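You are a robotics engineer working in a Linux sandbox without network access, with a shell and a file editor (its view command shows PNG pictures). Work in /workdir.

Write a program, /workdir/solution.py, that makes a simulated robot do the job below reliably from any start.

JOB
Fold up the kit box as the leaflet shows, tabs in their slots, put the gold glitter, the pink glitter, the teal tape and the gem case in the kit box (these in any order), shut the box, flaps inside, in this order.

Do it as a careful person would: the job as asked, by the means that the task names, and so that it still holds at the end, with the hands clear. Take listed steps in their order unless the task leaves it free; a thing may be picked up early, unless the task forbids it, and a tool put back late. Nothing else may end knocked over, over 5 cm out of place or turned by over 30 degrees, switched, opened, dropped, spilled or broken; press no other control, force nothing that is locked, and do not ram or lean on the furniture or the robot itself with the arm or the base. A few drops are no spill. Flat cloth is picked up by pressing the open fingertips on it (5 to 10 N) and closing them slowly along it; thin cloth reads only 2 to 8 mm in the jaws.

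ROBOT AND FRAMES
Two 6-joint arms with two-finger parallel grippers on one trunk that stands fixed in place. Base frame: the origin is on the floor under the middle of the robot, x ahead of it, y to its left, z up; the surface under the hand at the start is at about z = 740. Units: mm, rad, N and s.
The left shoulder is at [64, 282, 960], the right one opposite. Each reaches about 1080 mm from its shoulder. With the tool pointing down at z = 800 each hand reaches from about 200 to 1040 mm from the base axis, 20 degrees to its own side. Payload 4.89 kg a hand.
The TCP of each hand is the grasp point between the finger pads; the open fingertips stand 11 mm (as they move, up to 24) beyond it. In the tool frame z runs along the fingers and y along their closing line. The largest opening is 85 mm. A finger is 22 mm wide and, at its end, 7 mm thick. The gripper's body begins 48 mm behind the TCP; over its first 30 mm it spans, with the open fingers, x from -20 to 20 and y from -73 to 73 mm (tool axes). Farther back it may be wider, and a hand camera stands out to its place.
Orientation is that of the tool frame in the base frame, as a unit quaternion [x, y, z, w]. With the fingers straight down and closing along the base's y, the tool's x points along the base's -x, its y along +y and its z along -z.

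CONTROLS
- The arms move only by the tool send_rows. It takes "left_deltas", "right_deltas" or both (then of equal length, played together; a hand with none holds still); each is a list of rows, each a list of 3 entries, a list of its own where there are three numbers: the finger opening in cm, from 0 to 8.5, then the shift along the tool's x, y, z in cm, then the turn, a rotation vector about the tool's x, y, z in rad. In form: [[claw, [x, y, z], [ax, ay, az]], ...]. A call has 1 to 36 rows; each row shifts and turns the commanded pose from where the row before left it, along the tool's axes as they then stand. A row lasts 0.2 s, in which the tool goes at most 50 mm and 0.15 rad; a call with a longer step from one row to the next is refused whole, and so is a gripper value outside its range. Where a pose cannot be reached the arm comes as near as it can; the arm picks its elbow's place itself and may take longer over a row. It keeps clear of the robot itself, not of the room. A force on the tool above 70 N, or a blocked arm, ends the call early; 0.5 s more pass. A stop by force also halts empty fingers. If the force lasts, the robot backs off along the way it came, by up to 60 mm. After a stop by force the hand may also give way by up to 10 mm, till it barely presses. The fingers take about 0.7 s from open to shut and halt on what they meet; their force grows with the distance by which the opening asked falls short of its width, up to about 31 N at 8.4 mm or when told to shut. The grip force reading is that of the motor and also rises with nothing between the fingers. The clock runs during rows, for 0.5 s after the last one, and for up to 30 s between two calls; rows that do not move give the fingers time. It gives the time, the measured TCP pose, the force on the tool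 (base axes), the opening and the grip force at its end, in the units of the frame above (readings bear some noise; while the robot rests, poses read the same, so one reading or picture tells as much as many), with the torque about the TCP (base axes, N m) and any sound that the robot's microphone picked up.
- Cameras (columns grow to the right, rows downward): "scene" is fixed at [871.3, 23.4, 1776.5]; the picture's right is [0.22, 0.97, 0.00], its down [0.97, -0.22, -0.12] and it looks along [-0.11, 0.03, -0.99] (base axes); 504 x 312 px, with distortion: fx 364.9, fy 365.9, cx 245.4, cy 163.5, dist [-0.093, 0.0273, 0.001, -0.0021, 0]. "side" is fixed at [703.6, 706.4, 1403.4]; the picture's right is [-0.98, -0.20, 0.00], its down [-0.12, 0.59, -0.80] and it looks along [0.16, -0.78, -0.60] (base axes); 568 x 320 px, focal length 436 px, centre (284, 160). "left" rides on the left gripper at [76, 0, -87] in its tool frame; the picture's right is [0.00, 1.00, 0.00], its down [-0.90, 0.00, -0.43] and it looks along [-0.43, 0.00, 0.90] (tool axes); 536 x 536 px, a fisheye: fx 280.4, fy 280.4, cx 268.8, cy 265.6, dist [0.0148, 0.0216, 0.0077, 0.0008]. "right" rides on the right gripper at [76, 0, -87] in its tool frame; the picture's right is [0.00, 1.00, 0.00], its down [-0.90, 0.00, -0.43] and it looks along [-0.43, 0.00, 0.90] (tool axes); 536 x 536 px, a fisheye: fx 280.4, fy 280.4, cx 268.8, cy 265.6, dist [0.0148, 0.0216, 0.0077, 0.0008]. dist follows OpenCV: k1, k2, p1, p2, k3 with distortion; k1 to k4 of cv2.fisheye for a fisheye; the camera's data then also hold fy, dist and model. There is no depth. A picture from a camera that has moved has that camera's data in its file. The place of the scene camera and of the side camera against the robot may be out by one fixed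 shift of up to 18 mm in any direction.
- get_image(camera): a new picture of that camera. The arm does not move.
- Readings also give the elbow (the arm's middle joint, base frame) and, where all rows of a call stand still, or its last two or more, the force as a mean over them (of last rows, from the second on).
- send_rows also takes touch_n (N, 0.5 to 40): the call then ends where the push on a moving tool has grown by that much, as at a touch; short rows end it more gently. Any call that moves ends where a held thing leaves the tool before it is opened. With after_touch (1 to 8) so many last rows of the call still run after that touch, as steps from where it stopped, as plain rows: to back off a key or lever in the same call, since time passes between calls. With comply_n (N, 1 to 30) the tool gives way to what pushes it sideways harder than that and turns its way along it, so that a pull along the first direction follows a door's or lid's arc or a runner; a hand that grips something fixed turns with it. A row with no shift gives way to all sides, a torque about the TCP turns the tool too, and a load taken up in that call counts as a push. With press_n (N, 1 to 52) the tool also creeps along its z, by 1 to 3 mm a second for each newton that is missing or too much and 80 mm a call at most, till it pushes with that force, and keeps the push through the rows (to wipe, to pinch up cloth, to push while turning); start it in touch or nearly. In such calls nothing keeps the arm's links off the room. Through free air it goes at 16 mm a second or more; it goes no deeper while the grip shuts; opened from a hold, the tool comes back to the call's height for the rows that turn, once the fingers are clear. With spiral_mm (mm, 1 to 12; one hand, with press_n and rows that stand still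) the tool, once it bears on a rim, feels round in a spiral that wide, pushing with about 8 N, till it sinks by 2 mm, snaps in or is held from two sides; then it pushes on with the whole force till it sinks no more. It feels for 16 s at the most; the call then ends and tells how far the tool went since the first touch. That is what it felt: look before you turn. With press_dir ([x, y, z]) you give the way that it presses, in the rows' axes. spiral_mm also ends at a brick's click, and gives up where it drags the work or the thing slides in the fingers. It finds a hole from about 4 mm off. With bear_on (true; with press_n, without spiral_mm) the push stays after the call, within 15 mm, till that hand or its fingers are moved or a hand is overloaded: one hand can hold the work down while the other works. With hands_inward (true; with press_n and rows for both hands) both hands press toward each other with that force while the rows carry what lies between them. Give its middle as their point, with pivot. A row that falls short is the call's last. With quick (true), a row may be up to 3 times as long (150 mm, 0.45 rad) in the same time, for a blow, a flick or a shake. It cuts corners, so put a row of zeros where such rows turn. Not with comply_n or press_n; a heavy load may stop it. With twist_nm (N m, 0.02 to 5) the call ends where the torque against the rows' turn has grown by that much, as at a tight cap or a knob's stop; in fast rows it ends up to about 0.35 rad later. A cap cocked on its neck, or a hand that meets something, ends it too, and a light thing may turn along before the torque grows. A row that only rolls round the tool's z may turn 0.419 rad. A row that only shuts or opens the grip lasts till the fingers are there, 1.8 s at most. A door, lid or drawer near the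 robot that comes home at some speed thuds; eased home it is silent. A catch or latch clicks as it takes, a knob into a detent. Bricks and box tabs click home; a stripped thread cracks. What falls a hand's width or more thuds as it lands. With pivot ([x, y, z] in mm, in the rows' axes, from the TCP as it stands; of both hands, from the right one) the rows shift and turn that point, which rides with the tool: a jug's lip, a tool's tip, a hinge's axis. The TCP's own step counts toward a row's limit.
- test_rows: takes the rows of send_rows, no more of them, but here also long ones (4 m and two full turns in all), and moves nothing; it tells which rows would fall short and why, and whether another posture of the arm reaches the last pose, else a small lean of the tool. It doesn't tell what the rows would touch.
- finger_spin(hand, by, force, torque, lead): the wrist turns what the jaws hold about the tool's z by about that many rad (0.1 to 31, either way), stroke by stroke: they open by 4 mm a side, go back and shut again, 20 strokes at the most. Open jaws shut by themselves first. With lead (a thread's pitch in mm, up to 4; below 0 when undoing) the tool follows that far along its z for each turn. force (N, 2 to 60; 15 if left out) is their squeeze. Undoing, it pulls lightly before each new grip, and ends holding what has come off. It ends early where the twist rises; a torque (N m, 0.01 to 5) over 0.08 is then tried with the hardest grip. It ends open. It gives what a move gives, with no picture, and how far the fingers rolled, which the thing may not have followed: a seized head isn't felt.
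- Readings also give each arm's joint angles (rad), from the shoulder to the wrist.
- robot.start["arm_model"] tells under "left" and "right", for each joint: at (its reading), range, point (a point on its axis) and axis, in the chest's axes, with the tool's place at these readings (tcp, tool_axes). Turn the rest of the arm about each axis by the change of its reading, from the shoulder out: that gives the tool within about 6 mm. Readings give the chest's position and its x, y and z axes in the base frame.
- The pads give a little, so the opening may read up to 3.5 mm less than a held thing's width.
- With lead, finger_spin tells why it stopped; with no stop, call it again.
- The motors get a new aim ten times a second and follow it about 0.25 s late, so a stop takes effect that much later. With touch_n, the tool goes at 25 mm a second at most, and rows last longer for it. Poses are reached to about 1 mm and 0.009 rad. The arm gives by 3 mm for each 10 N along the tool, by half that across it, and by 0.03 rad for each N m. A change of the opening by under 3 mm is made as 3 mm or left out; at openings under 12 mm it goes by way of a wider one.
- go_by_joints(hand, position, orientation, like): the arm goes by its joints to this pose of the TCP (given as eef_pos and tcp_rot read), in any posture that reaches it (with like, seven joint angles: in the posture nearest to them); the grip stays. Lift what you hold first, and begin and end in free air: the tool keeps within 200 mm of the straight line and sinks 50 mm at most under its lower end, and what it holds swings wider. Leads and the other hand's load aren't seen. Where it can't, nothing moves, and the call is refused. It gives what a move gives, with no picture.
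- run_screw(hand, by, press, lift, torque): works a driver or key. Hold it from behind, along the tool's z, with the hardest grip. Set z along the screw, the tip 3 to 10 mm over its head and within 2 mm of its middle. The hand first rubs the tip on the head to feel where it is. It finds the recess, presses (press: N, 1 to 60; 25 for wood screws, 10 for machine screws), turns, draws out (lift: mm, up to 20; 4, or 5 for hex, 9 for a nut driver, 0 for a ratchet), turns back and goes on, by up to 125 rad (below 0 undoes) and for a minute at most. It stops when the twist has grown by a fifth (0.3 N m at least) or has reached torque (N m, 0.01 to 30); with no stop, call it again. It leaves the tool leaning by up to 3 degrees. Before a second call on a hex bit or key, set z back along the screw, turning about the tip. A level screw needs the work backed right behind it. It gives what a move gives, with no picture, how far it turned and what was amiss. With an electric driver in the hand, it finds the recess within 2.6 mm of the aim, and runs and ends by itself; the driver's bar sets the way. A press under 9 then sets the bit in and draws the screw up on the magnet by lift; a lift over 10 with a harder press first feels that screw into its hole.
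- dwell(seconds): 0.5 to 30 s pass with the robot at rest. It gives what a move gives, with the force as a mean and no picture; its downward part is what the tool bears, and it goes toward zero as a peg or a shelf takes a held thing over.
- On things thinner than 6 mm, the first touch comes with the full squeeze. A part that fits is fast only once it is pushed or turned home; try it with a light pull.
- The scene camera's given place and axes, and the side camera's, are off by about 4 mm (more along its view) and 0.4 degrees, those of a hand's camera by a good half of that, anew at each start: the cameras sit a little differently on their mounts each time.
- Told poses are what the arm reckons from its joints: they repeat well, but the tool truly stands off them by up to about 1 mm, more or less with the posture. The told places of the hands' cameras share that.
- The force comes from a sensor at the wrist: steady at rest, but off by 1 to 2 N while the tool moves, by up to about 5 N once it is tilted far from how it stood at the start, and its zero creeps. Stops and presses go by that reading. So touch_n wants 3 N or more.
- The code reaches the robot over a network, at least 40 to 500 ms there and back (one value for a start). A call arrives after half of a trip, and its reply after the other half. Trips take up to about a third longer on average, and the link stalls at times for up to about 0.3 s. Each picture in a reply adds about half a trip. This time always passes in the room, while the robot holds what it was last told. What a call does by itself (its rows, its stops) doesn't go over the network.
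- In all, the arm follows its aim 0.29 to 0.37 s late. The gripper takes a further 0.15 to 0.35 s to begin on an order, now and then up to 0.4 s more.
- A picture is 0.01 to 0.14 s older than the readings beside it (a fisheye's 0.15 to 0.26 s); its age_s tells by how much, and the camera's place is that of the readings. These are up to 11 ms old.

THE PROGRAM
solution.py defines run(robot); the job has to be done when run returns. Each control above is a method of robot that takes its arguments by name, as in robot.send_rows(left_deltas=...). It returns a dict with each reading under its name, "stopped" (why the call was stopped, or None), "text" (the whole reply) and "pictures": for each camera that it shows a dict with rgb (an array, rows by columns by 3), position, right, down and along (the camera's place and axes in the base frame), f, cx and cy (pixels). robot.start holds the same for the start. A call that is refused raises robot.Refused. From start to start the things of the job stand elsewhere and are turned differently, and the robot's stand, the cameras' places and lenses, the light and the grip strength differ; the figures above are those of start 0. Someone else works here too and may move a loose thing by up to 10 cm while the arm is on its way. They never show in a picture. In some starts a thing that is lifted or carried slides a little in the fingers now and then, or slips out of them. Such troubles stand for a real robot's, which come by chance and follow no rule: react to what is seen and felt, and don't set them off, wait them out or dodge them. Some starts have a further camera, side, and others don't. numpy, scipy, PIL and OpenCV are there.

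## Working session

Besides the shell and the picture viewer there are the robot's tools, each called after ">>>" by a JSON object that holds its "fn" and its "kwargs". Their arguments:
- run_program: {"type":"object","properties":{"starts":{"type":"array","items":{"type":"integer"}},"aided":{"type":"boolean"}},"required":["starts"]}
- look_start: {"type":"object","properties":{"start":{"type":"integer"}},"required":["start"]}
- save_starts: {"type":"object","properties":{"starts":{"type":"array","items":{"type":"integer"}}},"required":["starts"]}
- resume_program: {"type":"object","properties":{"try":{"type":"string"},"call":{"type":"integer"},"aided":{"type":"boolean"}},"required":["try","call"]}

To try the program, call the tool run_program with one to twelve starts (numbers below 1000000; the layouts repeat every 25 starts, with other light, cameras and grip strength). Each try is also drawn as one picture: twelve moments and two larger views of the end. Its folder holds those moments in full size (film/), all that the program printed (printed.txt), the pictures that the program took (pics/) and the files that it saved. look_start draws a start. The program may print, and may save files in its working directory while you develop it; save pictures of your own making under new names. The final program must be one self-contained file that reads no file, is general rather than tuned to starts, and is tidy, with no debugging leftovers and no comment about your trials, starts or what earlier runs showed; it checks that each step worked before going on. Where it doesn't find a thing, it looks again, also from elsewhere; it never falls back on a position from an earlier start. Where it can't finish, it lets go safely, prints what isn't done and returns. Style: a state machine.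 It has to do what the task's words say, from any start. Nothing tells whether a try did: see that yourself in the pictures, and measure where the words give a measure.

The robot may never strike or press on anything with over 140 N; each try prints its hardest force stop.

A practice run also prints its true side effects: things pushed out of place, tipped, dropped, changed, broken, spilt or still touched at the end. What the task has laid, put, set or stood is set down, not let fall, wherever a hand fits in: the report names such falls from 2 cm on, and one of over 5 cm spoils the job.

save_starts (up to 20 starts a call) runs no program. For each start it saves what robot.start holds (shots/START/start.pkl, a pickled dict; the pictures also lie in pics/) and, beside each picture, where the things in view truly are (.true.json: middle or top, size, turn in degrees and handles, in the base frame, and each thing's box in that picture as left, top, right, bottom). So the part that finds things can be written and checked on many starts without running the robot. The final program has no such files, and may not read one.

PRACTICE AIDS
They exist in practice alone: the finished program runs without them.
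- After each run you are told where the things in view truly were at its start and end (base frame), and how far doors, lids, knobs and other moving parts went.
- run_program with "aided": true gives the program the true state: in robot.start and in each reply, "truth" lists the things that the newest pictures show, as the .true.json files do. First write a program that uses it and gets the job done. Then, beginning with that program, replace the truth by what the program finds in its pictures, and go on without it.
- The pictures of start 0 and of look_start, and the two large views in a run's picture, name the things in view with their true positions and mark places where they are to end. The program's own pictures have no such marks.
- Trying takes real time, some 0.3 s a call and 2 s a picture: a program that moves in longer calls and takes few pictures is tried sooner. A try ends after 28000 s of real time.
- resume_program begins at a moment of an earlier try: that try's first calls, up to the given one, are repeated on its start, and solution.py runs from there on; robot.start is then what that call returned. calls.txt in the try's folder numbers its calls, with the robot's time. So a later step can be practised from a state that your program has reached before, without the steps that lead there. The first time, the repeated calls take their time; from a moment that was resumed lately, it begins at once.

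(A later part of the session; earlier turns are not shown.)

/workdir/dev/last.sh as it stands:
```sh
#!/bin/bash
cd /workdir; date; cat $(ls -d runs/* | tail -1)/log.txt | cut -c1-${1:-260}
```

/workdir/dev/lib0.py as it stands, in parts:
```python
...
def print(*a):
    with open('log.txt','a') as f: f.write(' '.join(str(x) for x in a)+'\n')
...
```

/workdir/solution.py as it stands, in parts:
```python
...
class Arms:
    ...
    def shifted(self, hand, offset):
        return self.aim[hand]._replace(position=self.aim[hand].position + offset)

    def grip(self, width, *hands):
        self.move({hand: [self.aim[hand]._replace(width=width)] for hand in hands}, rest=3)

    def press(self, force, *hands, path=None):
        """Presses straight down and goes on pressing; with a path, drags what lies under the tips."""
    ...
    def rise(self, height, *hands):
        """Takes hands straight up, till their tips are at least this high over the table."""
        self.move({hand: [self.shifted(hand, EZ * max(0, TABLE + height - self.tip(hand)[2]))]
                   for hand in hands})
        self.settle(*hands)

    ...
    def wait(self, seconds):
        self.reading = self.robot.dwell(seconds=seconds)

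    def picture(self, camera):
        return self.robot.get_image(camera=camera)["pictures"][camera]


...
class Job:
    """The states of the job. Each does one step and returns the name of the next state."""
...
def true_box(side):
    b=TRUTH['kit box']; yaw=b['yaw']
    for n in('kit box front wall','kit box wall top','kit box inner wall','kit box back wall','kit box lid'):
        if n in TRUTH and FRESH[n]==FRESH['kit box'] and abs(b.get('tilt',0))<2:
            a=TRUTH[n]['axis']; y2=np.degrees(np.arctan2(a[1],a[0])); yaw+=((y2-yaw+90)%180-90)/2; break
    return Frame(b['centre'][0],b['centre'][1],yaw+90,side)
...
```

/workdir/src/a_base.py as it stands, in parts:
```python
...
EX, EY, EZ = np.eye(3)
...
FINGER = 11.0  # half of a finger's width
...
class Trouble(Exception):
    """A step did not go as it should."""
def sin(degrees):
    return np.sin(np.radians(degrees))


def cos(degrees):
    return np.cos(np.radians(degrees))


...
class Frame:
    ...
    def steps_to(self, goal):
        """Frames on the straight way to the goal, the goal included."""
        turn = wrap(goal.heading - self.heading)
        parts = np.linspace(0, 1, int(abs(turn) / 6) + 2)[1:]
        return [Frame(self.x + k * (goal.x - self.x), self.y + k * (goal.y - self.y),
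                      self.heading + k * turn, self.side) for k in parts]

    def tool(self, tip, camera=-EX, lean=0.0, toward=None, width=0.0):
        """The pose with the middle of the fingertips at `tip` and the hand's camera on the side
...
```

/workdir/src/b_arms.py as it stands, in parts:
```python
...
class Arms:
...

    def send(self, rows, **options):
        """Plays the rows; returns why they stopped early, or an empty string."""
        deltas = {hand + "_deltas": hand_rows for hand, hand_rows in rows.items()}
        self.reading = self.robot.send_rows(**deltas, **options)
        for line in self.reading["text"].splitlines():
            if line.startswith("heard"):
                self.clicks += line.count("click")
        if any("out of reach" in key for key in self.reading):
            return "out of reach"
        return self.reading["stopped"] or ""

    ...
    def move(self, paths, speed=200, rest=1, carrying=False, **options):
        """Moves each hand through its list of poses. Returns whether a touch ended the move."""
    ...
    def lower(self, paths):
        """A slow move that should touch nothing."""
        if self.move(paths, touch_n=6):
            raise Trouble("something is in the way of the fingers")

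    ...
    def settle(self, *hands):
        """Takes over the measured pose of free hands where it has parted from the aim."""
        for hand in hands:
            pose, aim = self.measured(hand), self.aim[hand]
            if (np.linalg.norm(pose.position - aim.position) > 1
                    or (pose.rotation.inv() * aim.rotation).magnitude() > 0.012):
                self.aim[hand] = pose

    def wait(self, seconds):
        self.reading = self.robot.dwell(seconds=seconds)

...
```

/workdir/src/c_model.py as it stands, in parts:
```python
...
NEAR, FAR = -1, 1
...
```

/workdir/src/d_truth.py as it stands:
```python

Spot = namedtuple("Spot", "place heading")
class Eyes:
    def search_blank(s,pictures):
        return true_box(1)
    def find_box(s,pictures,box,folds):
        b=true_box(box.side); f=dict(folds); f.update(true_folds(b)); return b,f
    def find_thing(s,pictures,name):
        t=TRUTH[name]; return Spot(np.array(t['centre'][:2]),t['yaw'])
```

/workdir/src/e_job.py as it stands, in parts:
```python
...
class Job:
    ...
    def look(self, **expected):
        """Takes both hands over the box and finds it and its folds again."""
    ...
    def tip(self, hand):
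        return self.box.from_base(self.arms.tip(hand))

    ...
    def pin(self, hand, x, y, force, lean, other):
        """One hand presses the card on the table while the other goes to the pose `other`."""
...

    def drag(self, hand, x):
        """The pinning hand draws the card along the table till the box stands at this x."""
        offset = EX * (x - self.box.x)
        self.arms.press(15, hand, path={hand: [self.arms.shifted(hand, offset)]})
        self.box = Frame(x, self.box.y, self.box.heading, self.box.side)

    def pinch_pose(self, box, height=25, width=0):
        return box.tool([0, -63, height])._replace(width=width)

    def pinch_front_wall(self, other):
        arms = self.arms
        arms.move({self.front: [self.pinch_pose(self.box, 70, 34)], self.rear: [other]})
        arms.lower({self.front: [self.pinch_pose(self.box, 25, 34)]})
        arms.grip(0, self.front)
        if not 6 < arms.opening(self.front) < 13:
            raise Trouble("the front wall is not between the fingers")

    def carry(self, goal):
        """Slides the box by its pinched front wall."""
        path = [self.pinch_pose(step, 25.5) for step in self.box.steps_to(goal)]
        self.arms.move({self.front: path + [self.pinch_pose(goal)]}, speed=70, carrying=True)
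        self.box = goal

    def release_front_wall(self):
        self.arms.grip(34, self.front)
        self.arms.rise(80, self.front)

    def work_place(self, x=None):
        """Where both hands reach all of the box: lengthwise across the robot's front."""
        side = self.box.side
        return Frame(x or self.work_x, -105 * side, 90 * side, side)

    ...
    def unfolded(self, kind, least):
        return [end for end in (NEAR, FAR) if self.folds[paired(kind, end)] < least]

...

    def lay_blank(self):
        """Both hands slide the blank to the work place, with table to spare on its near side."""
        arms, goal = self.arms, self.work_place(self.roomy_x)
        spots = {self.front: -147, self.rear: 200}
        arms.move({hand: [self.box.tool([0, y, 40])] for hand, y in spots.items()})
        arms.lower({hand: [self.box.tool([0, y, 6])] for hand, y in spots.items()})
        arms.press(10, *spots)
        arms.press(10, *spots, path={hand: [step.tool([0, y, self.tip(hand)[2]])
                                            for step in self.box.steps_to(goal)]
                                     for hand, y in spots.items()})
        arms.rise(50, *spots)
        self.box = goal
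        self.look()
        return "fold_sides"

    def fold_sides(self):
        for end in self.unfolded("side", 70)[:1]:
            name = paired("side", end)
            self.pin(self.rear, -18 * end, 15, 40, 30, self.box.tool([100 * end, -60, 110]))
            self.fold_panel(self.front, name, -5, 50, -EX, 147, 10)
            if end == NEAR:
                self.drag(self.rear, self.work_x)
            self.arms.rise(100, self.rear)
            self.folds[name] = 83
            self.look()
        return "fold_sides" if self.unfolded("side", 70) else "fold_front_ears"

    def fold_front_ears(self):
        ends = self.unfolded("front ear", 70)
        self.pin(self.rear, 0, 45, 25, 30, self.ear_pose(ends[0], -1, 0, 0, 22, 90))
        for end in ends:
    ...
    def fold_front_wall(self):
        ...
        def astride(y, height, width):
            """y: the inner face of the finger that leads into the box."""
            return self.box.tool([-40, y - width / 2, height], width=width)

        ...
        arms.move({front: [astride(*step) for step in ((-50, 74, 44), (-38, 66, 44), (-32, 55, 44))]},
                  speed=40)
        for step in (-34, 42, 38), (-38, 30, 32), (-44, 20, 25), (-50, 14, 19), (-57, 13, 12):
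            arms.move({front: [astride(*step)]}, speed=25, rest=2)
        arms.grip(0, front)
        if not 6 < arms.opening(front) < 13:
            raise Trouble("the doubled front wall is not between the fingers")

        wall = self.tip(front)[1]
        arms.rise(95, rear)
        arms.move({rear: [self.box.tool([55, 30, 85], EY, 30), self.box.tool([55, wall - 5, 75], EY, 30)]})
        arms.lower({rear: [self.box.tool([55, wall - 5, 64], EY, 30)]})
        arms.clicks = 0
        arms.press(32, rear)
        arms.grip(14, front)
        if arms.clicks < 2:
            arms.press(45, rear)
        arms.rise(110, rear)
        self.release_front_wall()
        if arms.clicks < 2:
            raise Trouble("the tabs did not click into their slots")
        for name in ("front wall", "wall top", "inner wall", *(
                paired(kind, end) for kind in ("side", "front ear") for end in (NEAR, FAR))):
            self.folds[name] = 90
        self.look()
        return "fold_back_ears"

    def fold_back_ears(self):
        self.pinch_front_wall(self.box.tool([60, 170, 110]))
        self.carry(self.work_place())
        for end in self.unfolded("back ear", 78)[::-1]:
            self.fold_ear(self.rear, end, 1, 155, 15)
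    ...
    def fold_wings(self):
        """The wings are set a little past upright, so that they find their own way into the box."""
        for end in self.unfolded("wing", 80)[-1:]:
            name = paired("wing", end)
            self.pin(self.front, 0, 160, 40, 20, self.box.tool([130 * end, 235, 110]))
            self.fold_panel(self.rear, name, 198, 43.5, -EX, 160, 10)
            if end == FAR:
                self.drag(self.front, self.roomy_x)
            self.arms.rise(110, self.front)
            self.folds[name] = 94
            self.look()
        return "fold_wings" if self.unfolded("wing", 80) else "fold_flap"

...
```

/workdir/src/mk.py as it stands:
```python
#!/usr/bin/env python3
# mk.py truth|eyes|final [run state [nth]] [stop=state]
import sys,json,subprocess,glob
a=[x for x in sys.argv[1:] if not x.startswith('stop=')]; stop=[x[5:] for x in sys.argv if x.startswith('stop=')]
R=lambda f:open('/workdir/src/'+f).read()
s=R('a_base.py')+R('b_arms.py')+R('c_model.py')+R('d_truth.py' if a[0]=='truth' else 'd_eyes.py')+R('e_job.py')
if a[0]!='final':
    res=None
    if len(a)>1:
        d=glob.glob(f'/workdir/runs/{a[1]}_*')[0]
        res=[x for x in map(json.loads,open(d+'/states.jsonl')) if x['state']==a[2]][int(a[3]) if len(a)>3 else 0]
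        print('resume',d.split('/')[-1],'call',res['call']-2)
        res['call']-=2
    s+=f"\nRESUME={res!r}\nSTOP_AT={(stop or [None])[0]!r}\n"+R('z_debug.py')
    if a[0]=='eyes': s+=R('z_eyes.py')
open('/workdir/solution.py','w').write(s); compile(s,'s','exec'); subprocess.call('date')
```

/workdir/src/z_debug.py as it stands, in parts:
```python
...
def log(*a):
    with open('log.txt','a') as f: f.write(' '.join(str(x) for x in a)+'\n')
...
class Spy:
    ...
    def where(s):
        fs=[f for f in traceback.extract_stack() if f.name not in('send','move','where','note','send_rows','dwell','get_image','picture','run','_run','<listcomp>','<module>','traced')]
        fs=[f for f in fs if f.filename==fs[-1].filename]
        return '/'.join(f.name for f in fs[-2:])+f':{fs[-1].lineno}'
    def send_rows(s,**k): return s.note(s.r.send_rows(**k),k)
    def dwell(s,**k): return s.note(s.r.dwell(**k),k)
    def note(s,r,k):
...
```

```bash
cd /workdir/src; python3 - <<'E'
import json,glob
for l in open('/workdir/runs/028_start1/looks.jsonl'): d=json.loads(l)
print(d['truth'].get('goods board')); print([k for k in d['truth'] if 'kit box' not in k])
import re
s=open('e_job.py').read()
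a=s.index('    def lay_blank'); b=s.index('    def fold_sides')
s=s[:a]+'''    def lay_blank(self):
        """Both hands take the blank lightly between its ends and slide it to the work place.
        For the near side that place is farther off, so that there is table under the fingers."""
        arms = self.arms
        goal = self.work_place(self.roomy_x if NEAR in self.unfolded("side", 70) else self.work_x)
        ends = {self.front: (-170.5 - 7, -1), self.rear: (282 + 7, 1)}
        level = {}

        def at(box, hand, gap, height):
            y, outward = ends[hand]
            pose = box.tool([0, y + outward * gap, height])
            return pose

        arms.move({hand: [at(self.box, hand, 10, 70)] for hand in ends})
        arms.lower({hand: [at(self.box, hand, 10, 6)] for hand in ends})
        arms.settle(*ends)
        for hand in ends:
            on_table = arms.move({hand: [at(self.box, hand, 10, -3)]}, speed=8, rest=0, touch_n=3)
            level[hand] = self.tip(hand)[2] if on_table else 0.3
        arms.move({hand: [at(self.box, hand, 10, level[hand]), at(self.box, hand, -2, level[hand])]
                   for hand in ends}, speed=25)
        arms.move({hand: [at(step, hand, -2, level[hand]) for step in self.box.steps_to(goal)]
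                   for hand in ends}, speed=60)
        arms.move({hand: [at(goal, hand, 8, level[hand] + 1), at(goal, hand, 8, 70)] for hand in ends},
                  speed=100)
        self.box = goal
        self.look()
        return "fold_sides"

'''+s[b:]
s=s.replace('''            if end == NEAR:
                self.drag(self.rear, self.work_x)
''','').replace('''return "fold_sides" if self.unfolded("side", 70) else''','''return "lay_blank" if self.unfolded("side", 70) else''')
s=s.replace('''            self.pin(self.front, 0, 160, 40, 20, self.box.tool([130 * end, 235, 110]))
''','''            if end == NEAR:
                self.pinch_front_wall(self.box.tool([0, 235, 130]))
                self.carry(self.work_place(self.roomy_x))
                self.release_front_wall()
            self.pin(self.front, 0, 160, 40, 20, self.box.tool([130 * end, 235, 110]))
''').replace('''            if end == FAR:
                self.drag(self.front, self.roomy_x)
''','')
a=s.index('    def drag('); b=s.index('    def pinch_pose')
s=s[:a]+s[b:]
open('e_job.py','w').write(s)
E
./mk.py truth 028 lay_blank
```

```text
None
['gold glitter', 'pink glitter', 'teal tape', 'gem case']
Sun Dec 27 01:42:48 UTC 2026
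resume 028_start1 call 5
```

>>> {"fn": "resume_program", "kwargs": {"try": "028_start1", "call": 5, "aided": true}}

```text
start 1: the program ran to its end; ended at 273 s after 113 calls; force stops 0; side effects: kb box front is still touched; kb box inner is still touched; picture: runs/030_start1/film.png
truly, at the start (base frame, mm): kit box middle [773.0, -92.0, 741.0], turned 168.0 degrees; gold glitter middle [987.0, 189.0, 758.0], turned -94.0 degrees; kit box inside top [773.0, -94.0, 743.0], turned 168.0 degrees; pink glitter middle [976.0, 40.0, 758.0], turned -94.0 degrees; teal tape middle [981.0, 114.0, 757.0], turned -94.0 degrees; gem case middle [970.0, -40.0, 757.0], turned -94.0 degrees; kit box right lid wing middle [637.0, -249.0, 741.0], turned to 0.0 degrees (shut 90.0, open 0.0); kit box right back ear middle [645.0, -159.0, 741.0], turned to 0.0 degrees (shut 90.0, open 0.0); kit box lid middle [736.0, -267.0, 741.0], turned to -0.0 degrees (shut 90.0, open 0.0); kit box right side middle [664.0, -69.0, 741.0], turned to -0.0 degrees (shut 90.0, open 0.0); kit box back wall middle [754.0, -182.0, 741.0], turned to -0.0 degrees (shut 90.0, open 0.0); kit box lid flap middle [720.0, -347.0, 741.0], turned to 0.0 degrees (shut 90.0, open 0.0); kit box right front ear middle [683.0, 21.0, 741.0], turned to -0.0 degrees (shut 90.0, open 0.0); kit box left lid wing middle [834.0, -290.0, 741.0], turned to 0.0 degrees (shut 90.0, open 0.0); kit box left back ear middle [863.0, -204.0, 741.0], turned to 0.0 degrees (shut 90.0, open 0.0); kit box front wall middle [792.0, -2.0, 741.0], turned to -0.0 degrees (shut 90.0, open 0.0)
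truly, at the end (base frame, mm): kit box middle [743.0, 116.0, 781.0], turned -178.0 degrees; gold glitter middle [987.0, 189.0, 758.0], turned -94.0 degrees; kit box inside top [743.0, 115.0, 782.0], turned -178.0 degrees; pink glitter middle [976.0, 40.0, 758.0], turned -94.0 degrees; teal tape middle [981.0, 114.0, 757.0], turned -94.0 degrees; gem case middle [970.0, -40.0, 757.0], turned -94.0 degrees; kit box right front ear middle [692.0, 176.0, 825.0], turned to 89.3 degrees (shut 90.0, open 0.0); kit box inner wall middle [751.0, 163.0, 819.0], turned to 94.5 degrees (shut 90.0, open 0.0); kit box wall top middle [755.0, 181.0, 835.0], turned to 46.5 degrees (shut 90.0, open 0.0); kit box left front ear middle [804.0, 181.0, 794.0], turned to 89.3 degrees (shut 90.0, open 0.0); kit box front wall middle [748.0, 183.0, 809.0], turned to 86.1 degrees (shut 90.0, open 0.0); kit box right side middle [665.0, 111.0, 828.0], turned to 88.1 degrees (shut 90.0, open 0.0); kit box left side middle [834.0, 119.0, 782.0], turned to 88.1 degrees (shut 90.0, open 0.0); kit box right back ear middle [667.0, 20.0, 822.0], turned to -0.4 degrees (shut 90.0, open 0.0); kit box left back ear middle [836.0, 28.0, 776.0], turned to -0.7 degrees (shut 90.0, open 0.0); kit box back wall middle [745.0, 25.0, 776.0], turned to 1.6 degrees (shut 90.0, open 0.0)
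truly, parts that move: kit box right lid wing turns from 90 (shut) to 0 (open) degrees: 0 at the start, 0 to 0 on the way, 0 at the end; kit box right back ear turns from 90 (shut) to 0 (open) degrees: 0 at the start, -14 to 0.1 on the way, -0.4 at the end; kit box lid turns from 90 (shut) to 0 (open) degrees: -0 at the start, -0.3 to 0.1 on the way, -0.3 at the end; kit box right side turns from 90 (shut) to 0 (open) degrees: -0 at the start, -0 to 141.3 on the way, 88.1 at the end; kit box back wall turns from 90 (shut) to 0 (open) degrees: -0 at the start, -1.5 to 1.6 on the way, 1.6 at the end; kit box lid flap turns from 90 (shut) to 0 (open) degrees: 0 at the start, 0 to 0 on the way, -0 at the end; kit box right front ear turns from 90 (shut) to 0 (open) degrees: -0 at the start, -14 to 147.1 on the way, 89.3 at the end; kit box left lid wing turns from 90 (shut) to 0 (open) degrees: 0 at the start, 0 to 0 on the way, 0 at the end
```

```bash
/workdir/dev/last.sh 170 | sed 's/^\([0-9]*\) [a-z_]*\//\1 /'
```

```text
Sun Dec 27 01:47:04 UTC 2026
6 <lambda>/look:328 F(-33,-60,165.7) L(14,154,165.4) |0,0,0
== lay_blank after call 8 t=7
9 lay_blank:499 F(1,-187,69.8) L(0,299,70.9) |0,0,0
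10 lower:193 F(1,-187,6.3) L(1,300,7.1) |0,0,0
11 lay_blank:503 F(1,-187,-0.2) |0,0,0 TOUCH
12 lay_blank:503 L(0,298,-0.8) |0,0,0 TOUCH
13 lay_blank:505 F(-0,-176,0.3)f(0,-3,0) L(0,288,-0.6)f(-0,3,1) |0,1,0
14 lay_blank:507 F(-59,-369,-0.1)f(-0,-4,0) L(37,85,-0.5)f(0,4,0) |-22,-196,12
15 lay_blank:509 F(-61,-378,70.4) L(39,94,70.6) |-22,-196,12
16 look:328 F(-10,-65,164.4) L(-10,155,166.1) |-0,1,0
== fold_sides after call 18 t=27
19 pin:346 F(-100,-59,110.6) L(18,15,70.1)f(2,-1,-0) |0,0,0
20 lower:193 L(18,15,11.8)f(2,-1,0) |0,0,0
21 press:208 L(18,15,6.6)f(-10,3,38) |0,0,0
22 lift_edge:390 F(-157,-5,70.7) L(19,15,6.6)f(-12,5,42) |1,-1,0
23 lower:193 F(-157,-4,6.9) L(19,15,6.6)f(-8,3,41) |1,-1,0
24 lift_edge:394 F(-157,-5,-0.0) L(19,15,6.6)f(-8,3,41) |1,-1,0 TOUCH
25 lift_edge:397 F(-146,-5,-0.2)f(-5,-0,4) L(19,15,6.8)f(-7,3,40) |1,-1,0
26 lift_edge:403 F(-145,-5,-0.2)f(-16,-1,6) L(21,15,6.8)f(-2,1,39) |3,-1,0
27 lift_edge:410 F(-136,-6,25.1)f(-18,-2,5) L(23,15,6.8)f(5,-0,38) |5,-1,0 nS=31
28 lift_edge:412 F(-158,-5,1.1) L(23,15,6.8)f(4,-0,39) |5,-1,0 nS=10
29 fold_panel:437 F(-67,-5,26.1)f(-5,-0,8) L(19,15,6.8)f(5,-0,38) |1,-1,0 nFE=-11 nS=140 nBE=-10
30 wait:228 F(-67,-5,25.6)f(-4,-0,7) L(19,15,6.8)f(5,-0,38) |1,-1,0 nFE=-14 nBE=-14
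31 fold_panel:439 F(-116,-5,36.2) L(19,15,6.8)f(4,0,39) |1,-1,0 nFE=-1 nS=84 nBE=-0
32 fold_panel:440 F(-131,-6,96.2) L(19,15,6.8)f(4,0,39) |1,-1,-0
33 rise:215 L(15,14,77.1) |1,-1,-0
34 look:328 F(-11,-65,165.1) L(-10,155,165.9) |1,-1,-0
== lay_blank after call 36 t=76
37 lay_blank:499 F(0,-187,69.9) L(-1,299,69.9) |0,0,0
38 lower:193 F(0,-187,5.9) L(-1,299,5.5) |0,0,0
39 lay_blank:503 F(0,-187,-0.1) |0,0,0 TOUCH
40 lay_blank:503 L(-1,299,-0.9) |0,0,0 TOUCH
41 lay_blank:505 F(-0,-176,-0.1)f(-0,-3,-0) L(0,288,-1.0)f(-0,4,1) |0,1,0
42 lay_blank:507 F(-53,-176,-0.1)f(-0,-3,0) L(-50,289,-0.8)f(-0,3,0) |-52,1,0
43 lay_blank:509 F(-53,-185,69.6) L(-50,297,70.0) |-52,1,0
44 look:328 F(-10,-65,165.2) L(-10,155,165.1) |-0,1,0
== fold_sides after call 46 t=93
47 pin:346 F(100,-60,110.9) L(-18,15,70.4)f(2,-2,-0) |0,0,0
48 lower:193 L(-18,15,11.7)f(2,-1,1) |0,0,0
49 press:208 L(-18,15,6.9)f(-8,3,39) |0,0,0
50 lift_edge:390 F(157,-5,72.0) L(-18,15,6.8)f(-8,2,41) |0,0,0
51 lower:193 F(158,-5,7.1) L(-17,15,6.8)f(-8,3,41) |0,0,0
52 lift_edge:394 F(158,-5,-0.1) L(-17,15,6.8)f(-8,2,41) |0,0,0 TOUCH
53 lift_edge:397 F(148,-5,-0.0)f(11,0,-0) L(-17,15,6.8)f(-8,2,41) |0,0,0
54 lift_edge:403 F(148,-6,0.7)f(18,2,-0) L(-17,15,6.8)f(-8,2,41) |0,-1,0
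55 lift_edge:410 F(137,-6,31.5)f(17,0,8) L(-18,14,6.8)f(-8,2,41) |0,-1,0 fS=39
56 lift_edge:412 F(157,-5,1.2) L(-17,14,6.8)f(-8,2,41) |0,-1,0 fS=15
57 fold_panel:437 F(70,-5,27.2)f(8,-1,5) L(-17,14,6.8)f(-7,2,41) |1,-1,0 fBE=-10 fFE=-10 fS=140
58 wait:228 F(69,-5,26.5)f(7,-1,4) L(-16,14,6.7)f(-7,1,41) |1,-1,0 fBE=-15 fFE=-15
59 fold_panel:439 F(116,-5,36.4) L(-16,14,6.7)f(-7,1,41) |1,-1,0 fBE=-1 fFE=-1 fS=84
60 fold_panel:440 F(131,-6,96.6) L(-16,14,6.7)f(-7,1,41) |1,-1,0
61 rise:215 L(-17,14,79.1) |2,0,0
62 look:328 F(-10,-66,164.5) L(-10,155,165.2) |2,0,0
== fold_front_ears after call 64 t=141
65 pin:346 F(-120,-106,90.0) L(0,45,69.7)f(2,-1,0) |0,0,0
66 lower:193 L(0,45,11.6)f(2,-1,1) |0,0,0
67 press:208 L(1,45,6.6)f(-5,1,24) |0,-1,0
68 fold_ear:452 F(-121,-105,74.8) L(1,45,6.6)f(-5,1,26) |0,-1,0
69 lower:193 F(-121,-105,18.2) L(1,45,6.6)f(-4,1,26) |0,-1,0
70 fold_ear:454 F(-53,-35,17.8) L(1,45,6.8)f(-3,1,26) |1,-1,0 nFE=146
71 wait:228 F(-53,-35,17.4) L(1,45,6.8)f(-3,0,26) |1,-1,0
72 fold_ear:457 F(-60,-90,16.9) L(2,45,6.8)f(-1,-0,24) |1,-1,0 nFE=87
73 rise:215 F(-60,-91,80.7) L(2,45,6.8)f(-2,-1,26) |1,-1,0
74 fold_ear:452 F(121,-106,74.0) L(2,45,6.8)f(-1,-2,25) |1,-1,0
75 lower:193 F(121,-105,17.6) L(2,45,6.8)f(-1,-1,25) |1,-1,0
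76 fold_ear:454 F(53,-35,17.8) L(2,45,6.8)f(-1,-1,25) |1,-1,0 fFE=146
77 wait:228 F(53,-36,17.8) L(2,45,6.8)f(-0,-1,26) |1,-1,0
78 fold_ear:457 F(61,-91,17.2) L(2,45,6.7)f(-1,-0,26) |1,-1,0 fFE=86 fS=81
79 rise:215 F(61,-91,80.5) L(2,45,6.7)f(-1,-1,26) |1,-1,0
80 rise:215 L(1,45,87.4) |1,-1,0
81 look:328 F(-9,-65,165.1) L(-10,155,165.8) |1,-1,0
== fold_front_wall after call 83 t=199
84 pin:346 F(-1,-190,89.7) L(0,44,70.0) |0,0,0
85 lower:193 L(1,44,12.0) |0,0,0
86 press:208 L(1,44,6.8)f(-3,-0,24) |0,0,0
87 lift_edge:390 F(-1,-192,70.3) L(1,44,6.8)f(-3,-0,24) |0,0,0
88 lower:193 F(-1,-192,6.3) L(1,44,6.8)f(-3,-1,24) |0,0,0
89 lift_edge:394 F(-1,-191,-0.3) L(1,44,6.9)f(-0,-0,23) |0,0,0 TOUCH
90 lift_edge:397 F(-0,-182,-0.3)f(-1,-9,2) L(1,44,6.9)f(-0,0,24) |0,0,0
91 lift_edge:403 F(1,-180,-0.1)f(-0,-16,1) L(2,46,6.8)f(-1,5,25) |1,2,0
92 lift_edge:403 F(0,-180,-0.0)f(0,-18,1) L(2,47,6.7)f(-1,7,25) |1,3,0
93 lift_edge:410 F(1,-156,41.1)f(-0,-10,9) L(2,47,6.7)f(-0,8,24) |2,4,0 WT=11 IW=49
94 lift_edge:412 F(-0,-192,1.3) L(2,47,6.7)f(-0,7,25) |2,3,0 WT=0 IW=21
95 fold_front_wall:545 F(0,-64,73.3)f(-0,-2,2) L(2,45,6.6)f(1,7,24) |2,1,0 FW=72 WT=12 IW=67
96 fold_front_wall:547 F(0,-155,71.6) L(2,45,6.6)f(0,7,25) |2,1,0 FW=33 WT=1 IW=33
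97 fold_front_wall:553 F(-40,-172,71.6)w43.5 L(3,44,6.7)f(1,5,24) |2,0,0
98 fold_front_wall:554 F(-40,-93,75.8)w43.2 L(2,44,6.7)f(1,5,24) |2,0,0 FW=73 WT=7 IW=53
99 fold_front_wall:555 F(-39,-53,57.1)f(0,-1,4)w48.1 L(2,44,6.7)f(1,5,24) |2,0,0 FW=91 WT=12 nFE=92 IW=70 nS=81 fFE=92
100 fold_front_wall:558 F(-40,-52,44.8)f(-2,-0,7)w41.5 L(2,44,6.7)f(2,4,24) |2,0,0 FW=87 IW=99
101 fold_front_wall:558 F(-40,-52,36.2)f(-1,3,13)w37.7 L(2,44,6.7)f(2,4,23) |2,0,0 FW=90 IW=117 fS=84
102 fold_front_wall:558 F(-39,-51,27.1)f(0,13,12)w44.1 L(2,43,6.9)f(-1,1,26) |2,-1,-0 WT=18 nS=85
103 fold_front_wall:558 F(-39,-52,21.6)f(-1,0,3)w47.3 L(2,41,6.7)f(-0,-2,26) |2,-3,-0 WT=23 STOP stopped in row 4 (left hand): the held thing left the tool; the comman
104 fold_front_wall:558 F(-39,-53,21.1)f(-1,3,5)w44.4 L(2,41,6.7)f(-0,-2,26) |2,-3,-0 WT=26 IW=123 STOP stopped in row 4 (left hand): the held thing left the tool; the co
105 fold_front_wall:558 F(-39,-55,20.1)f(-1,-0,3)w41.5 L(2,41,6.7)f(-0,-3,26) |2,-3,-0 WT=33 fS=87 STOP stopped in row 4 (left hand): the held thing left the tool; the co
106 fold_front_wall:558 F(-39,-56,20.0)f(1,10,8)w38.3 L(2,41,6.7)f(-0,-3,26) |2,-3,-0 WT=41
107 fold_front_wall:558 F(-39,-58,20.3)f(1,14,13)w34.5 L(2,41,6.7)f(0,-3,26) |2,-3,-0 WT=52 nS=87
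108 grip:200 F(-40,-65,13.2)w12.5 L(2,41,6.7)f(-1,-3,26) |2,-3,-0 WT=49 STOP stopped in row 1 (left hand): the held thing left the tool; the comman
109 grip:200 F(-40,-66,12.9)f(-1,-7,2)w9.3 L(2,41,6.7)f(-0,-2,26) |2,-3,-0 WT=58
110 rise:215 L(1,42,81.3)f(2,-1,0) |3,0,-0 IW=120
111 fold_front_wall:565 L(55,-71,75.7)f(2,3,1) |3,0,0 t1
112 lower:193 L(56,-70,65.4)f(4,2,2) |3,-1,0
113 press:208 L(56,-71,58.7)f(-4,4,30) |3,-1,0 t1
114 grip:200 F(-40,-63,13.4)f(-1,-2,-1)w14.5 L(57,-71,57.5)f(-0,3,31) |3,-1,1 t2 WT=70 IW=107
115 press:208 L(57,-72,56.6)f(-5,5,44) |4,-1,1 t3
116 rise:215 L(56,-72,81.4)f(4,2,-2) |3,-2,0 WT=61 IW=111
117 grip:200 F(-40,-63,14.6)w34.5 |3,-7,-0 WT=52 IW=99
118 rise:215 F(-40,-63,79.7)w34.8 |-4,-13,2 t16 FW=86 WT=46 IW=95
!! TROUBLE fold_front_wall the tabs did not click into their slots
Traceback (most recent call last):
  File "solution.py", line 878, in run
    try: _run(Spy(robot))
         ~~~~^^^^^^^^^^^^
  File "solution.py", line 788, in run
    state = getattr(job, state)()
  File "solution.py", line 871, in traced
    try: return f(s)
                ~^^^
  File "solution.py", line 575, in fold_front_wall
    raise Trouble("the tabs did not click into their slots")
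<run_path>.Trouble: the tabs did not click into their slots

== end 273.4
```

```bash
cd /workdir/src; ./mk.py truth 030 fold_front_wall; cat >> ../solution.py <<'E'
def survey(self):
    arms=self.arms; F,L=self.front,self.rear; self.box=true_box(self.box.side)
    arms.aim[F]=arms.aim[F]._replace(width=14)
    arms.press(32,L)
    arms.grip(22,F)
    for i in range(5):
        arms.move({F:[arms.shifted(F,self.box.axes@[0,-3,0])]},speed=15,rest=2)
        if arms.clicks: break
    arms.picture('scene')
    arms.press(45,L)
    arms.grip(0,F); arms.grip(14,F)
    arms.rise(110,L)
    return 'done'
_i2=Job.__init__
def i2(s,r): _i2(s,r); s.survey=lambda:survey(s)
Job.__init__=i2
E
```

```text
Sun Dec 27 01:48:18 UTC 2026
resume 030_start1 call 81
```

>>> {"fn": "resume_program", "kwargs": {"try": "030_start1", "call": 114, "aided": true}}

```text
start 1: the program ran to its end; ended at 287 s after 13 calls; force stops 0; side effects: kb box front is still touched; kb box inner is still touched; picture: runs/031_start1/film.png
truly, at the start (base frame, mm): kit box middle [773.0, -92.0, 741.0], turned 168.0 degrees; gold glitter middle [987.0, 189.0, 758.0], turned -94.0 degrees; kit box inside top [773.0, -94.0, 743.0], turned 168.0 degrees; pink glitter middle [976.0, 40.0, 758.0], turned -94.0 degrees; teal tape middle [981.0, 114.0, 757.0], turned -94.0 degrees; gem case middle [970.0, -40.0, 757.0], turned -94.0 degrees; kit box right lid wing middle [637.0, -249.0, 741.0], turned to 0.0 degrees (shut 90.0, open 0.0); kit box right back ear middle [645.0, -159.0, 741.0], turned to 0.0 degrees (shut 90.0, open 0.0); kit box lid middle [736.0, -267.0, 741.0], turned to -0.0 degrees (shut 90.0, open 0.0); kit box right side middle [664.0, -69.0, 741.0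], turned to -0.0 degrees (shut 90.0, open 0.0); kit box back wall middle [754.0, -182.0, 741.0], turned to -0.0 degrees (shut 90.0, open 0.0); kit box lid flap middle [720.0, -347.0, 741.0], turned to 0.0 degrees (shut 90.0, open 0.0); kit box right front ear middle [683.0, 21.0, 741.0], turned to -0.0 degrees (shut 90.0, open 0.0); kit box left lid wing middle [834.0, -290.0, 741.0], turned to 0.0 degrees (shut 90.0, open 0.0); kit box left back ear middle [863.0, -204.0, 741.0], turned to 0.0 degrees (shut 90.0, open 0.0); kit box front wall middle [792.0, -2.0, 741.0], turned to -0.0 degrees (shut 90.0, open 0.0)
truly, at the end (base frame, mm): kit box middle [752.0, 122.0, 741.0], turned -177.0 degrees; gold glitter middle [987.0, 189.0, 758.0], turned -94.0 degrees; kit box inside top [752.0, 121.0, 743.0], turned -177.0 degrees; pink glitter middle [976.0, 40.0, 758.0], turned -94.0 degrees; teal tape middle [981.0, 114.0, 757.0], turned -94.0 degrees; gem case middle [970.0, -40.0, 757.0], turned -94.0 degrees; kit box right front ear middle [691.0, 183.0, 768.0], turned to 89.6 degrees (shut 90.0, open 0.0); kit box inner wall middle [749.0, 180.0, 771.0], turned to 113.9 degrees (shut 90.0, open 0.0); kit box front wall middle [749.0, 189.0, 767.0], turned to 89.8 degrees (shut 90.0, open 0.0); kit box wall top middle [749.0, 186.0, 793.0], turned to 58.6 degrees (shut 90.0, open 0.0); kit box right side middle [665.0, 118.0, 767.0], turned to 87.9 degrees (shut 90.0, open 0.0); kit box left front ear middle [807.0, 189.0, 768.0], turned to 89.6 degrees (shut 90.0, open 0.0); kit box left side middle [840.0, 127.0, 767.0], turned to 87.9 degrees (shut 90.0, open 0.0); kit box right back ear middle [669.0, 27.0, 766.0], turned to -0.4 degrees (shut 90.0, open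 0.0); kit box back wall middle [757.0, 31.0, 742.0], turned to 0.0 degrees (shut 90.0, open 0.0); kit box left back ear middle [845.0, 36.0, 766.0], turned to -0.7 degrees (shut 90.0, open 0.0)
truly, parts that move: kit box right lid wing turns from 90 (shut) to 0 (open) degrees: 0 at the start, 0 to 0 on the way, 0 at the end; kit box right back ear turns from 90 (shut) to 0 (open) degrees: 0 at the start, -14 to 0.1 on the way, -0.4 at the end; kit box lid turns from 90 (shut) to 0 (open) degrees: -0 at the start, -0.3 to 0.1 on the way, -0.3 at the end; kit box right side turns from 90 (shut) to 0 (open) degrees: -0 at the start, -0 to 141.3 on the way, 87.9 at the end; kit box back wall turns from 90 (shut) to 0 (open) degrees: -0 at the start, -1.5 to 0.3 on the way, 0 at the end; kit box lid flap turns from 90 (shut) to 0 (open) degrees: 0 at the start, 0 to 0 on the way, -0 at the end; kit box right front ear turns from 90 (shut) to 0 (open) degrees: -0 at the start, -14 to 147.1 on the way, 89.6 at the end; kit box left lid wing turns from 90 (shut) to 0 (open) degrees: 0 at the start, 0 to 0 on the way, 0 at the end
```

```bash
/workdir/dev/last.sh 170 | sed 's/^\([0-9]*\) [a-z_]*\//\1 /'
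```

```text
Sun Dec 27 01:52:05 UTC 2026
82 press:208 L(55,-70,57.4)f(-1,3,33) |1,0,0 t2 nFE=90 IW=107 FW=90 WT=70 fFE=90 nS=88 fS=88
83 grip:200 F(-42,-62,13.3)f(0,-3,-1)w22.9 L(55,-70,54.7)f(0,1,30) |1,-1,0 t7
84 <lambda>/survey:888 F(-42,-66,12.3)f(0,-3,-0)w25.5 L(55,-71,47.2)f(-0,2,31) |4,0,3 t20
85 <lambda>/survey:888 F(-42,-68,12.5)w26.7 L(56,-71,44.4)f(1,2,29) |4,-2,3 t23
86 <lambda>/survey:888 F(-43,-72,13.2)w22.9 |7,-20,8 IW=110 WT=55
87 <lambda>/survey:888 F(-42,-75,13.2)w22.3 |7,-22,7
88 <lambda>/survey:888 F(-42,-78,13.4)w22.3 |6,-24,6
90 press:208 L(53,-69,7.2)f(1,0,2) |7,-24,7 STOP stopped in row 5 (left hand): the held thing left the tool; the comman
91 press:208 L(54,-70,20.5) |7,-24,7
92 grip:200 F(-42,-79,13.0)f(1,-3,-0)w9.9 L(55,-69,9.8)f(-0,3,7) |2,-17,2 IW=120 WT=60
93 grip:200 F(-42,-78,13.4)w13.9 L(55,-69,9.7)f(1,3,7) |2,-18,2
94 rise:215 L(54,-70,106.4)f(2,-1,-0) |2,-18,2 IW=114
== end 287.2
```

```bash
cd /workdir/src; ./mk.py truth 030 fold_front_wall; cat >> ../solution.py <<'E'
def survey(self):
    arms=self.arms; F,L=self.front,self.rear; self.box=true_box(self.box.side)
    arms.aim[F]=arms.aim[F]._replace(width=14)
    arms.press(45,L)
    for i in range(4):
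        arms.grip(0,F); arms.wait(.5)
        if arms.clicks: break
        arms.grip(13,F)
        if arms.clicks: break
    arms.grip(0,F)
    arms.rise(110,L); arms.wait(.5)
    arms.grip(34,F); arms.wait(.5)
    return 'done'
_i2=Job.__init__
def i2(s,r): _i2(s,r); s.survey=lambda:survey(s)
Job.__init__=i2
E
```

```text
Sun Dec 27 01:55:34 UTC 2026
resume 030_start1 call 81
```

>>> {"fn": "resume_program", "kwargs": {"try": "030_start1", "call": 114, "aided": true}}

```text
start 1: the program ran to its end; ended at 294 s after 18 calls; force stops 0; side effects: none; picture: runs/032_start1/film.png
truly, at the start (base frame, mm): kit box middle [773.0, -92.0, 741.0], turned 168.0 degrees; gold glitter middle [987.0, 189.0, 758.0], turned -94.0 degrees; kit box inside top [773.0, -94.0, 743.0], turned 168.0 degrees; pink glitter middle [976.0, 40.0, 758.0], turned -94.0 degrees; teal tape middle [981.0, 114.0, 757.0], turned -94.0 degrees; gem case middle [970.0, -40.0, 757.0], turned -94.0 degrees; kit box right lid wing middle [637.0, -249.0, 741.0], turned to 0.0 degrees (shut 90.0, open 0.0); kit box right back ear middle [645.0, -159.0, 741.0], turned to 0.0 degrees (shut 90.0, open 0.0); kit box lid middle [736.0, -267.0, 741.0], turned to -0.0 degrees (shut 90.0, open 0.0); kit box right side middle [664.0, -69.0, 741.0], turned to -0.0 degrees (shut 90.0, open 0.0); kit box back wall middle [754.0, -182.0, 741.0], turned to -0.0 degrees (shut 90.0, open 0.0); kit box lid flap middle [720.0, -347.0, 741.0], turned to 0.0 degrees (shut 90.0, open 0.0); kit box right front ear middle [683.0, 21.0, 741.0], turned to -0.0 degrees (shut 90.0, open 0.0); kit box left lid wing middle [834.0, -290.0, 741.0], turned to 0.0 degrees (shut 90.0, open 0.0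); kit box left back ear middle [863.0, -204.0, 741.0], turned to 0.0 degrees (shut 90.0, open 0.0); kit box front wall middle [792.0, -2.0, 741.0], turned to -0.0 degrees (shut 90.0, open 0.0)
truly, at the end (base frame, mm): kit box middle [754.0, 106.0, 742.0], turned -178.0 degrees; gold glitter middle [987.0, 189.0, 758.0], turned -94.0 degrees; kit box inside top [754.0, 104.0, 743.0], turned -178.0 degrees; pink glitter middle [976.0, 40.0, 758.0], turned -94.0 degrees; teal tape middle [981.0, 114.0, 757.0], turned -94.0 degrees; gem case middle [970.0, -40.0, 757.0], turned -94.0 degrees; kit box right front ear middle [695.0, 167.0, 767.0], turned to 89.6 degrees (shut 90.0, open 0.0); kit box front wall middle [752.0, 172.0, 767.0], turned to 89.4 degrees (shut 90.0, open 0.0); kit box inner wall middle [752.0, 165.0, 766.0], turned to 85.7 degrees (shut 90.0, open 0.0); kit box wall top middle [752.0, 169.0, 791.0], turned to 93.4 degrees (shut 90.0, open 0.0); kit box right side middle [667.0, 103.0, 767.0], turned to 89.8 degrees (shut 90.0, open 0.0); kit box left front ear middle [809.0, 171.0, 767.0], turned to 89.6 degrees (shut 90.0, open 0.0); kit box left side middle [841.0, 108.0, 767.0], turned to 89.8 degrees (shut 90.0, open 0.0); kit box right back ear middle [670.0, 12.0, 767.0], turned to -0.4 degrees (shut 90.0, open 0.0); kit box back wall middle [757.0, 14.0, 742.0], turned to -0.1 degrees (shut 90.0, open 0.0); kit box left back ear middle [844.0, 17.0, 767.0], turned to -0.6 degrees (shut 90.0, open 0.0)
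truly, parts that move: kit box right lid wing turns from 90 (shut) to 0 (open) degrees: 0 at the start, 0 to 0 on the way, 0 at the end; kit box right back ear turns from 90 (shut) to 0 (open) degrees: 0 at the start, -0.4 to 0 on the way, -0.4 at the end; kit box lid turns from 90 (shut) to 0 (open) degrees: -0 at the start, -0 to -0 on the way, -0 at the end; kit box right side turns from 90 (shut) to 0 (open) degrees: -0 at the start, -0 to 89.8 on the way, 89.8 at the end; kit box back wall turns from 90 (shut) to 0 (open) degrees: -0 at the start, -1.7 to -0 on the way, -0.1 at the end; kit box lid flap turns from 90 (shut) to 0 (open) degrees: 0 at the start, 0 to 0 on the way, 0 at the end; kit box right front ear turns from 90 (shut) to 0 (open) degrees: -0 at the start, -0 to 89.6 on the way, 89.6 at the end; kit box left lid wing turns from 90 (shut) to 0 (open) degrees: 0 at the start, 0 to 0 on the way, 0 at the end
```

```bash
/workdir/dev/last.sh 170 | sed 's/^\([0-9]*\) [a-z_]*\//\1 /'
```

```text
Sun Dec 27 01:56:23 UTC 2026
82 press:208 L(55,-70,57.1)f(-4,4,45) |1,0,0 t3 nFE=90 IW=107 FW=90 WT=70 fFE=90 nS=88 fS=88
83 grip:200 F(-42,-63,13.7)f(1,-4,0)w11.3 L(55,-69,56.8)f(-4,8,46) |1,0,0 t1
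84 wait:228 F(-42,-63,13.8)f(3,-3,-0)w11.3 L(55,-69,56.8)f(-3,7,46) |1,0,0 t1
85 grip:200 F(-42,-64,13.4)f(0,-5,-0)w13.9 L(56,-69,54.5)f(-2,4,43) |3,1,1 t6
86 grip:200 F(-41,-63,13.8)f(3,-3,-1)w11.6 L(57,-67,54.7)f(-3,10,44) |3,0,1 t3
87 wait:228 F(-41,-63,13.9)f(4,-3,-1)w11.3 L(57,-67,54.6)f(-2,10,44) |3,0,1 t2
88 grip:200 F(-42,-64,13.7)f(-0,-5,-1)w13.9 L(57,-69,54.0)f(1,5,43) |4,-1,1 t5
89 grip:200 F(-42,-63,13.9)f(-0,-5,-0)w9.9 L(57,-67,53.2)f(-1,11,42) |4,-1,2 t2 WT=76
90 wait:228 F(-42,-64,13.8)f(-0,-5,-0)w9.9 L(57,-67,52.8)f(-1,12,43) |4,-1,2 t2 IW=100 WT=80 heard: click, click
91 grip:200 F(-42,-64,13.5)f(0,-4,-0)w13.6 L(57,-69,51.1)f(1,6,43) |5,-2,2 t5 IW=86 WT=95
92 grip:200 F(-41,-64,13.6)f(-1,-3,-0)w9.9 L(57,-67,50.9)f(-1,10,44) |5,-2,2 t2
93 wait:228 F(-41,-64,13.6)f(-1,-3,0)w9.9 L(57,-67,50.9)f(-2,10,44) |5,-2,2 t2
94 grip:200 F(-42,-65,13.1)f(-1,-5,0)w13.9 L(57,-68,49.6)f(3,6,44) |6,-3,3 t5
95 grip:200 F(-41,-65,13.3)f(0,-5,-1)w10.4 L(57,-66,49.6)f(0,12,44) |6,-3,3 t2
96 rise:215 L(54,-71,81.6)f(2,-1,-0) |4,-1,1 t1
97 wait:228 F(-41,-64,13.4)f(-1,-1,2)w9.6 L(54,-71,81.7)f(2,-1,-0) |4,-1,1 t1
98 grip:200 F(-41,-64,14.0)w34.5 |4,-2,1
99 wait:228 F(-41,-64,13.9)w34.5 L(54,-71,81.6) |4,-2,1
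== end 293.7
```

```bash
cd /workdir/src; python3 - <<'E'
s=open('b_arms.py').read()
s=s.replace('''        self.reading = self.robot.send_rows(**deltas, **options)
        for line in self.reading["text"].splitlines():
            if line.startswith("heard"):
                self.clicks += line.count("click")
''','''        self.note(self.robot.send_rows(**deltas, **options))
''').replace('''    def send(self''','''    def note(self, reading):
        self.reading = reading
        self.clicks += sum(line.count("click") for line in reading["text"].splitlines()
                           if line.startswith("heard"))

    def send(self''').replace("self.reading = self.robot.dwell(seconds=seconds)","self.note(self.robot.dwell(seconds=seconds))")
open('b_arms.py','w').write(s)
s=open('e_job.py').read()
a=s.index('        wall = self.tip(front)[1]'); b=s.index('        for name in ("front wall", "wall top"')
s=s[:a]+'''        wall = self.tip(front)[1]

        def over_ridge(y, height):
            return self.box.tool([-62 + FINGER * cos(40), y, height + FINGER * sin(40)], -EX, 40)

        arms.rise(95, rear)
        arms.move({rear: [over_ridge(30, 85), over_ridge(wall + 1.5, 72)]})
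        arms.lower({rear: [over_ridge(wall + 1.5, 62)]})
        arms.clicks = 0
        for _ in range(4):
            arms.press(42, rear)
            arms.move({front: [arms.shifted(front, self.box.axes @ [0, -3, 0])]}, speed=15)
            arms.grip(13, front)
            arms.wait(0.5)
            if arms.clicks >= 2:
                break
            arms.press(12, rear)
            arms.grip(0, front)
        arms.rise(110, rear)
        if arms.clicks < 2:
            raise Trouble("the tabs did not click into their slots")
        self.release_front_wall()
'''+s[b:]
s=s.replace("self.box.tool([-40, y - width / 2, height]","self.box.tool([52, y - width / 2, height]").replace("-5, 50, -EX, 147, 10)","-5, 50, -EX, 160, 10)")
open('e_job.py','w').write(s)
s=open('z_debug.py').read()
s=s.replace("'send','move','where'","'send','move','where','wait'")
open('z_debug.py','w').write(s)
E
cat > /workdir/dev/last.sh <<'E'
#!/bin/bash
# last.sh [grep -v pattern] [run prefix]
cd /workdir; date; d=$(ls -d runs/${2}* | tail -1); echo $d; cat $d/log.txt | sed 's/^\([0-9]*\) [a-z_<>]*\//\1 /' | grep -Ev "${1:-^$}" | cut -c1-170
E
./mk.py truth 030 fold_sides
```

```text
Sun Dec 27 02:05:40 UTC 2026
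resume 030_start1 call 16
```

>>> {"fn": "resume_program", "kwargs": {"try": "030_start1", "call": 16, "aided": true}}

```text
start 1: the program ran to its end; ended at 155 s after 54 calls; force stops 0; side effects: kb box is still touched; picture: runs/033_start1/film.png
truly, at the start (base frame, mm): kit box middle [773.0, -92.0, 741.0], turned 168.0 degrees; gold glitter middle [987.0, 189.0, 758.0], turned -94.0 degrees; kit box inside top [773.0, -94.0, 743.0], turned 168.0 degrees; pink glitter middle [976.0, 40.0, 758.0], turned -94.0 degrees; teal tape middle [981.0, 114.0, 757.0], turned -94.0 degrees; gem case middle [970.0, -40.0, 757.0], turned -94.0 degrees; kit box right lid wing middle [637.0, -249.0, 741.0], turned to 0.0 degrees (shut 90.0, open 0.0); kit box right back ear middle [645.0, -159.0, 741.0], turned to 0.0 degrees (shut 90.0, open 0.0); kit box lid middle [736.0, -267.0, 741.0], turned to -0.0 degrees (shut 90.0, open 0.0); kit box right side middle [664.0, -69.0, 741.0], turned to -0.0 degrees (shut 90.0, open 0.0); kit box back wall middle [754.0, -182.0, 741.0], turned to -0.0 degrees (shut 90.0, open 0.0); kit box lid flap middle [720.0, -347.0, 741.0], turned to 0.0 degrees (shut 90.0, open 0.0); kit box right front ear middle [683.0, 21.0, 741.0], turned to -0.0 degrees (shut 90.0, open 0.0); kit box left lid wing middle [834.0, -290.0, 741.0], turned to 0.0 degrees (shut 90.0, open 0.0); kit box left back ear middle [863.0, -204.0, 741.0], turned to 0.0 degrees (shut 90.0, open 0.0); kit box front wall middle [792.0, -2.0, 741.0], turned to -0.0 degrees (shut 90.0, open 0.0)
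truly, at the end (base frame, mm): kit box middle [773.0, 110.0, 741.0], turned -178.0 degrees; gold glitter middle [987.0, 189.0, 758.0], turned -94.0 degrees; kit box inside top [773.0, 108.0, 743.0], turned -178.0 degrees; pink glitter middle [976.0, 40.0, 758.0], turned -94.0 degrees; teal tape middle [981.0, 114.0, 757.0], turned -94.0 degrees; gem case middle [970.0, -40.0, 757.0], turned -94.0 degrees; kit box back wall middle [777.0, 18.0, 741.0], turned to 0.2 degrees (shut 90.0, open 0.0); kit box right front ear middle [668.0, 196.0, 765.0], turned to -24.7 degrees (shut 90.0, open 0.0); kit box left side middle [859.0, 114.0, 767.0], turned to 90.6 degrees (shut 90.0, open 0.0); kit box left back ear middle [876.0, 26.0, 766.0], turned to -26.8 degrees (shut 90.0, open 0.0); kit box right side middle [684.0, 106.0, 766.0], turned to 83.5 degrees (shut 90.0, open 0.0); kit box right back ear middle [673.0, 19.0, 765.0], turned to -31.2 degrees (shut 90.0, open 0.0); kit box lid middle [781.0, -68.0, 742.0], turned to -0.0 degrees (shut 90.0, open 0.0); kit box front wall middle [770.0, 202.0, 742.0], turned to 0.0 degrees (shut 90.0, open 0.0); kit box wall top middle [768.0, 230.0, 742.0], turned to -0.0 degrees (shut 90.0, open 0.0); kit box inner wall middle [767.0, 258.0, 742.0], turned to -0.0 degrees (shut 90.0, open 0.0)
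truly, parts that move: kit box right lid wing turns from 90 (shut) to 0 (open) degrees: 0 at the start, 0 to 0 on the way, 0 at the end; kit box right back ear turns from 90 (shut) to 0 (open) degrees: 0 at the start, -58.4 to 0.1 on the way, -31.2 at the end; kit box lid turns from 90 (shut) to 0 (open) degrees: -0 at the start, -0 to 0.1 on the way, -0 at the end; kit box right side turns from 90 (shut) to 0 (open) degrees: -0 at the start, -0 to 154.6 on the way, 83.5 at the end; kit box back wall turns from 90 (shut) to 0 (open) degrees: -0 at the start, -0 to 0.2 on the way, 0.2 at the end; kit box lid flap turns from 90 (shut) to 0 (open) degrees: 0 at the start, -0.1 to 0 on the way, -0.1 at the end; kit box right front ear turns from 90 (shut) to 0 (open) degrees: -0 at the start, -58.4 to -0 on the way, -24.7 at the end; kit box left lid wing turns from 90 (shut) to 0 (open) degrees: 0 at the start, 0 to 0 on the way, 0 at the end
```

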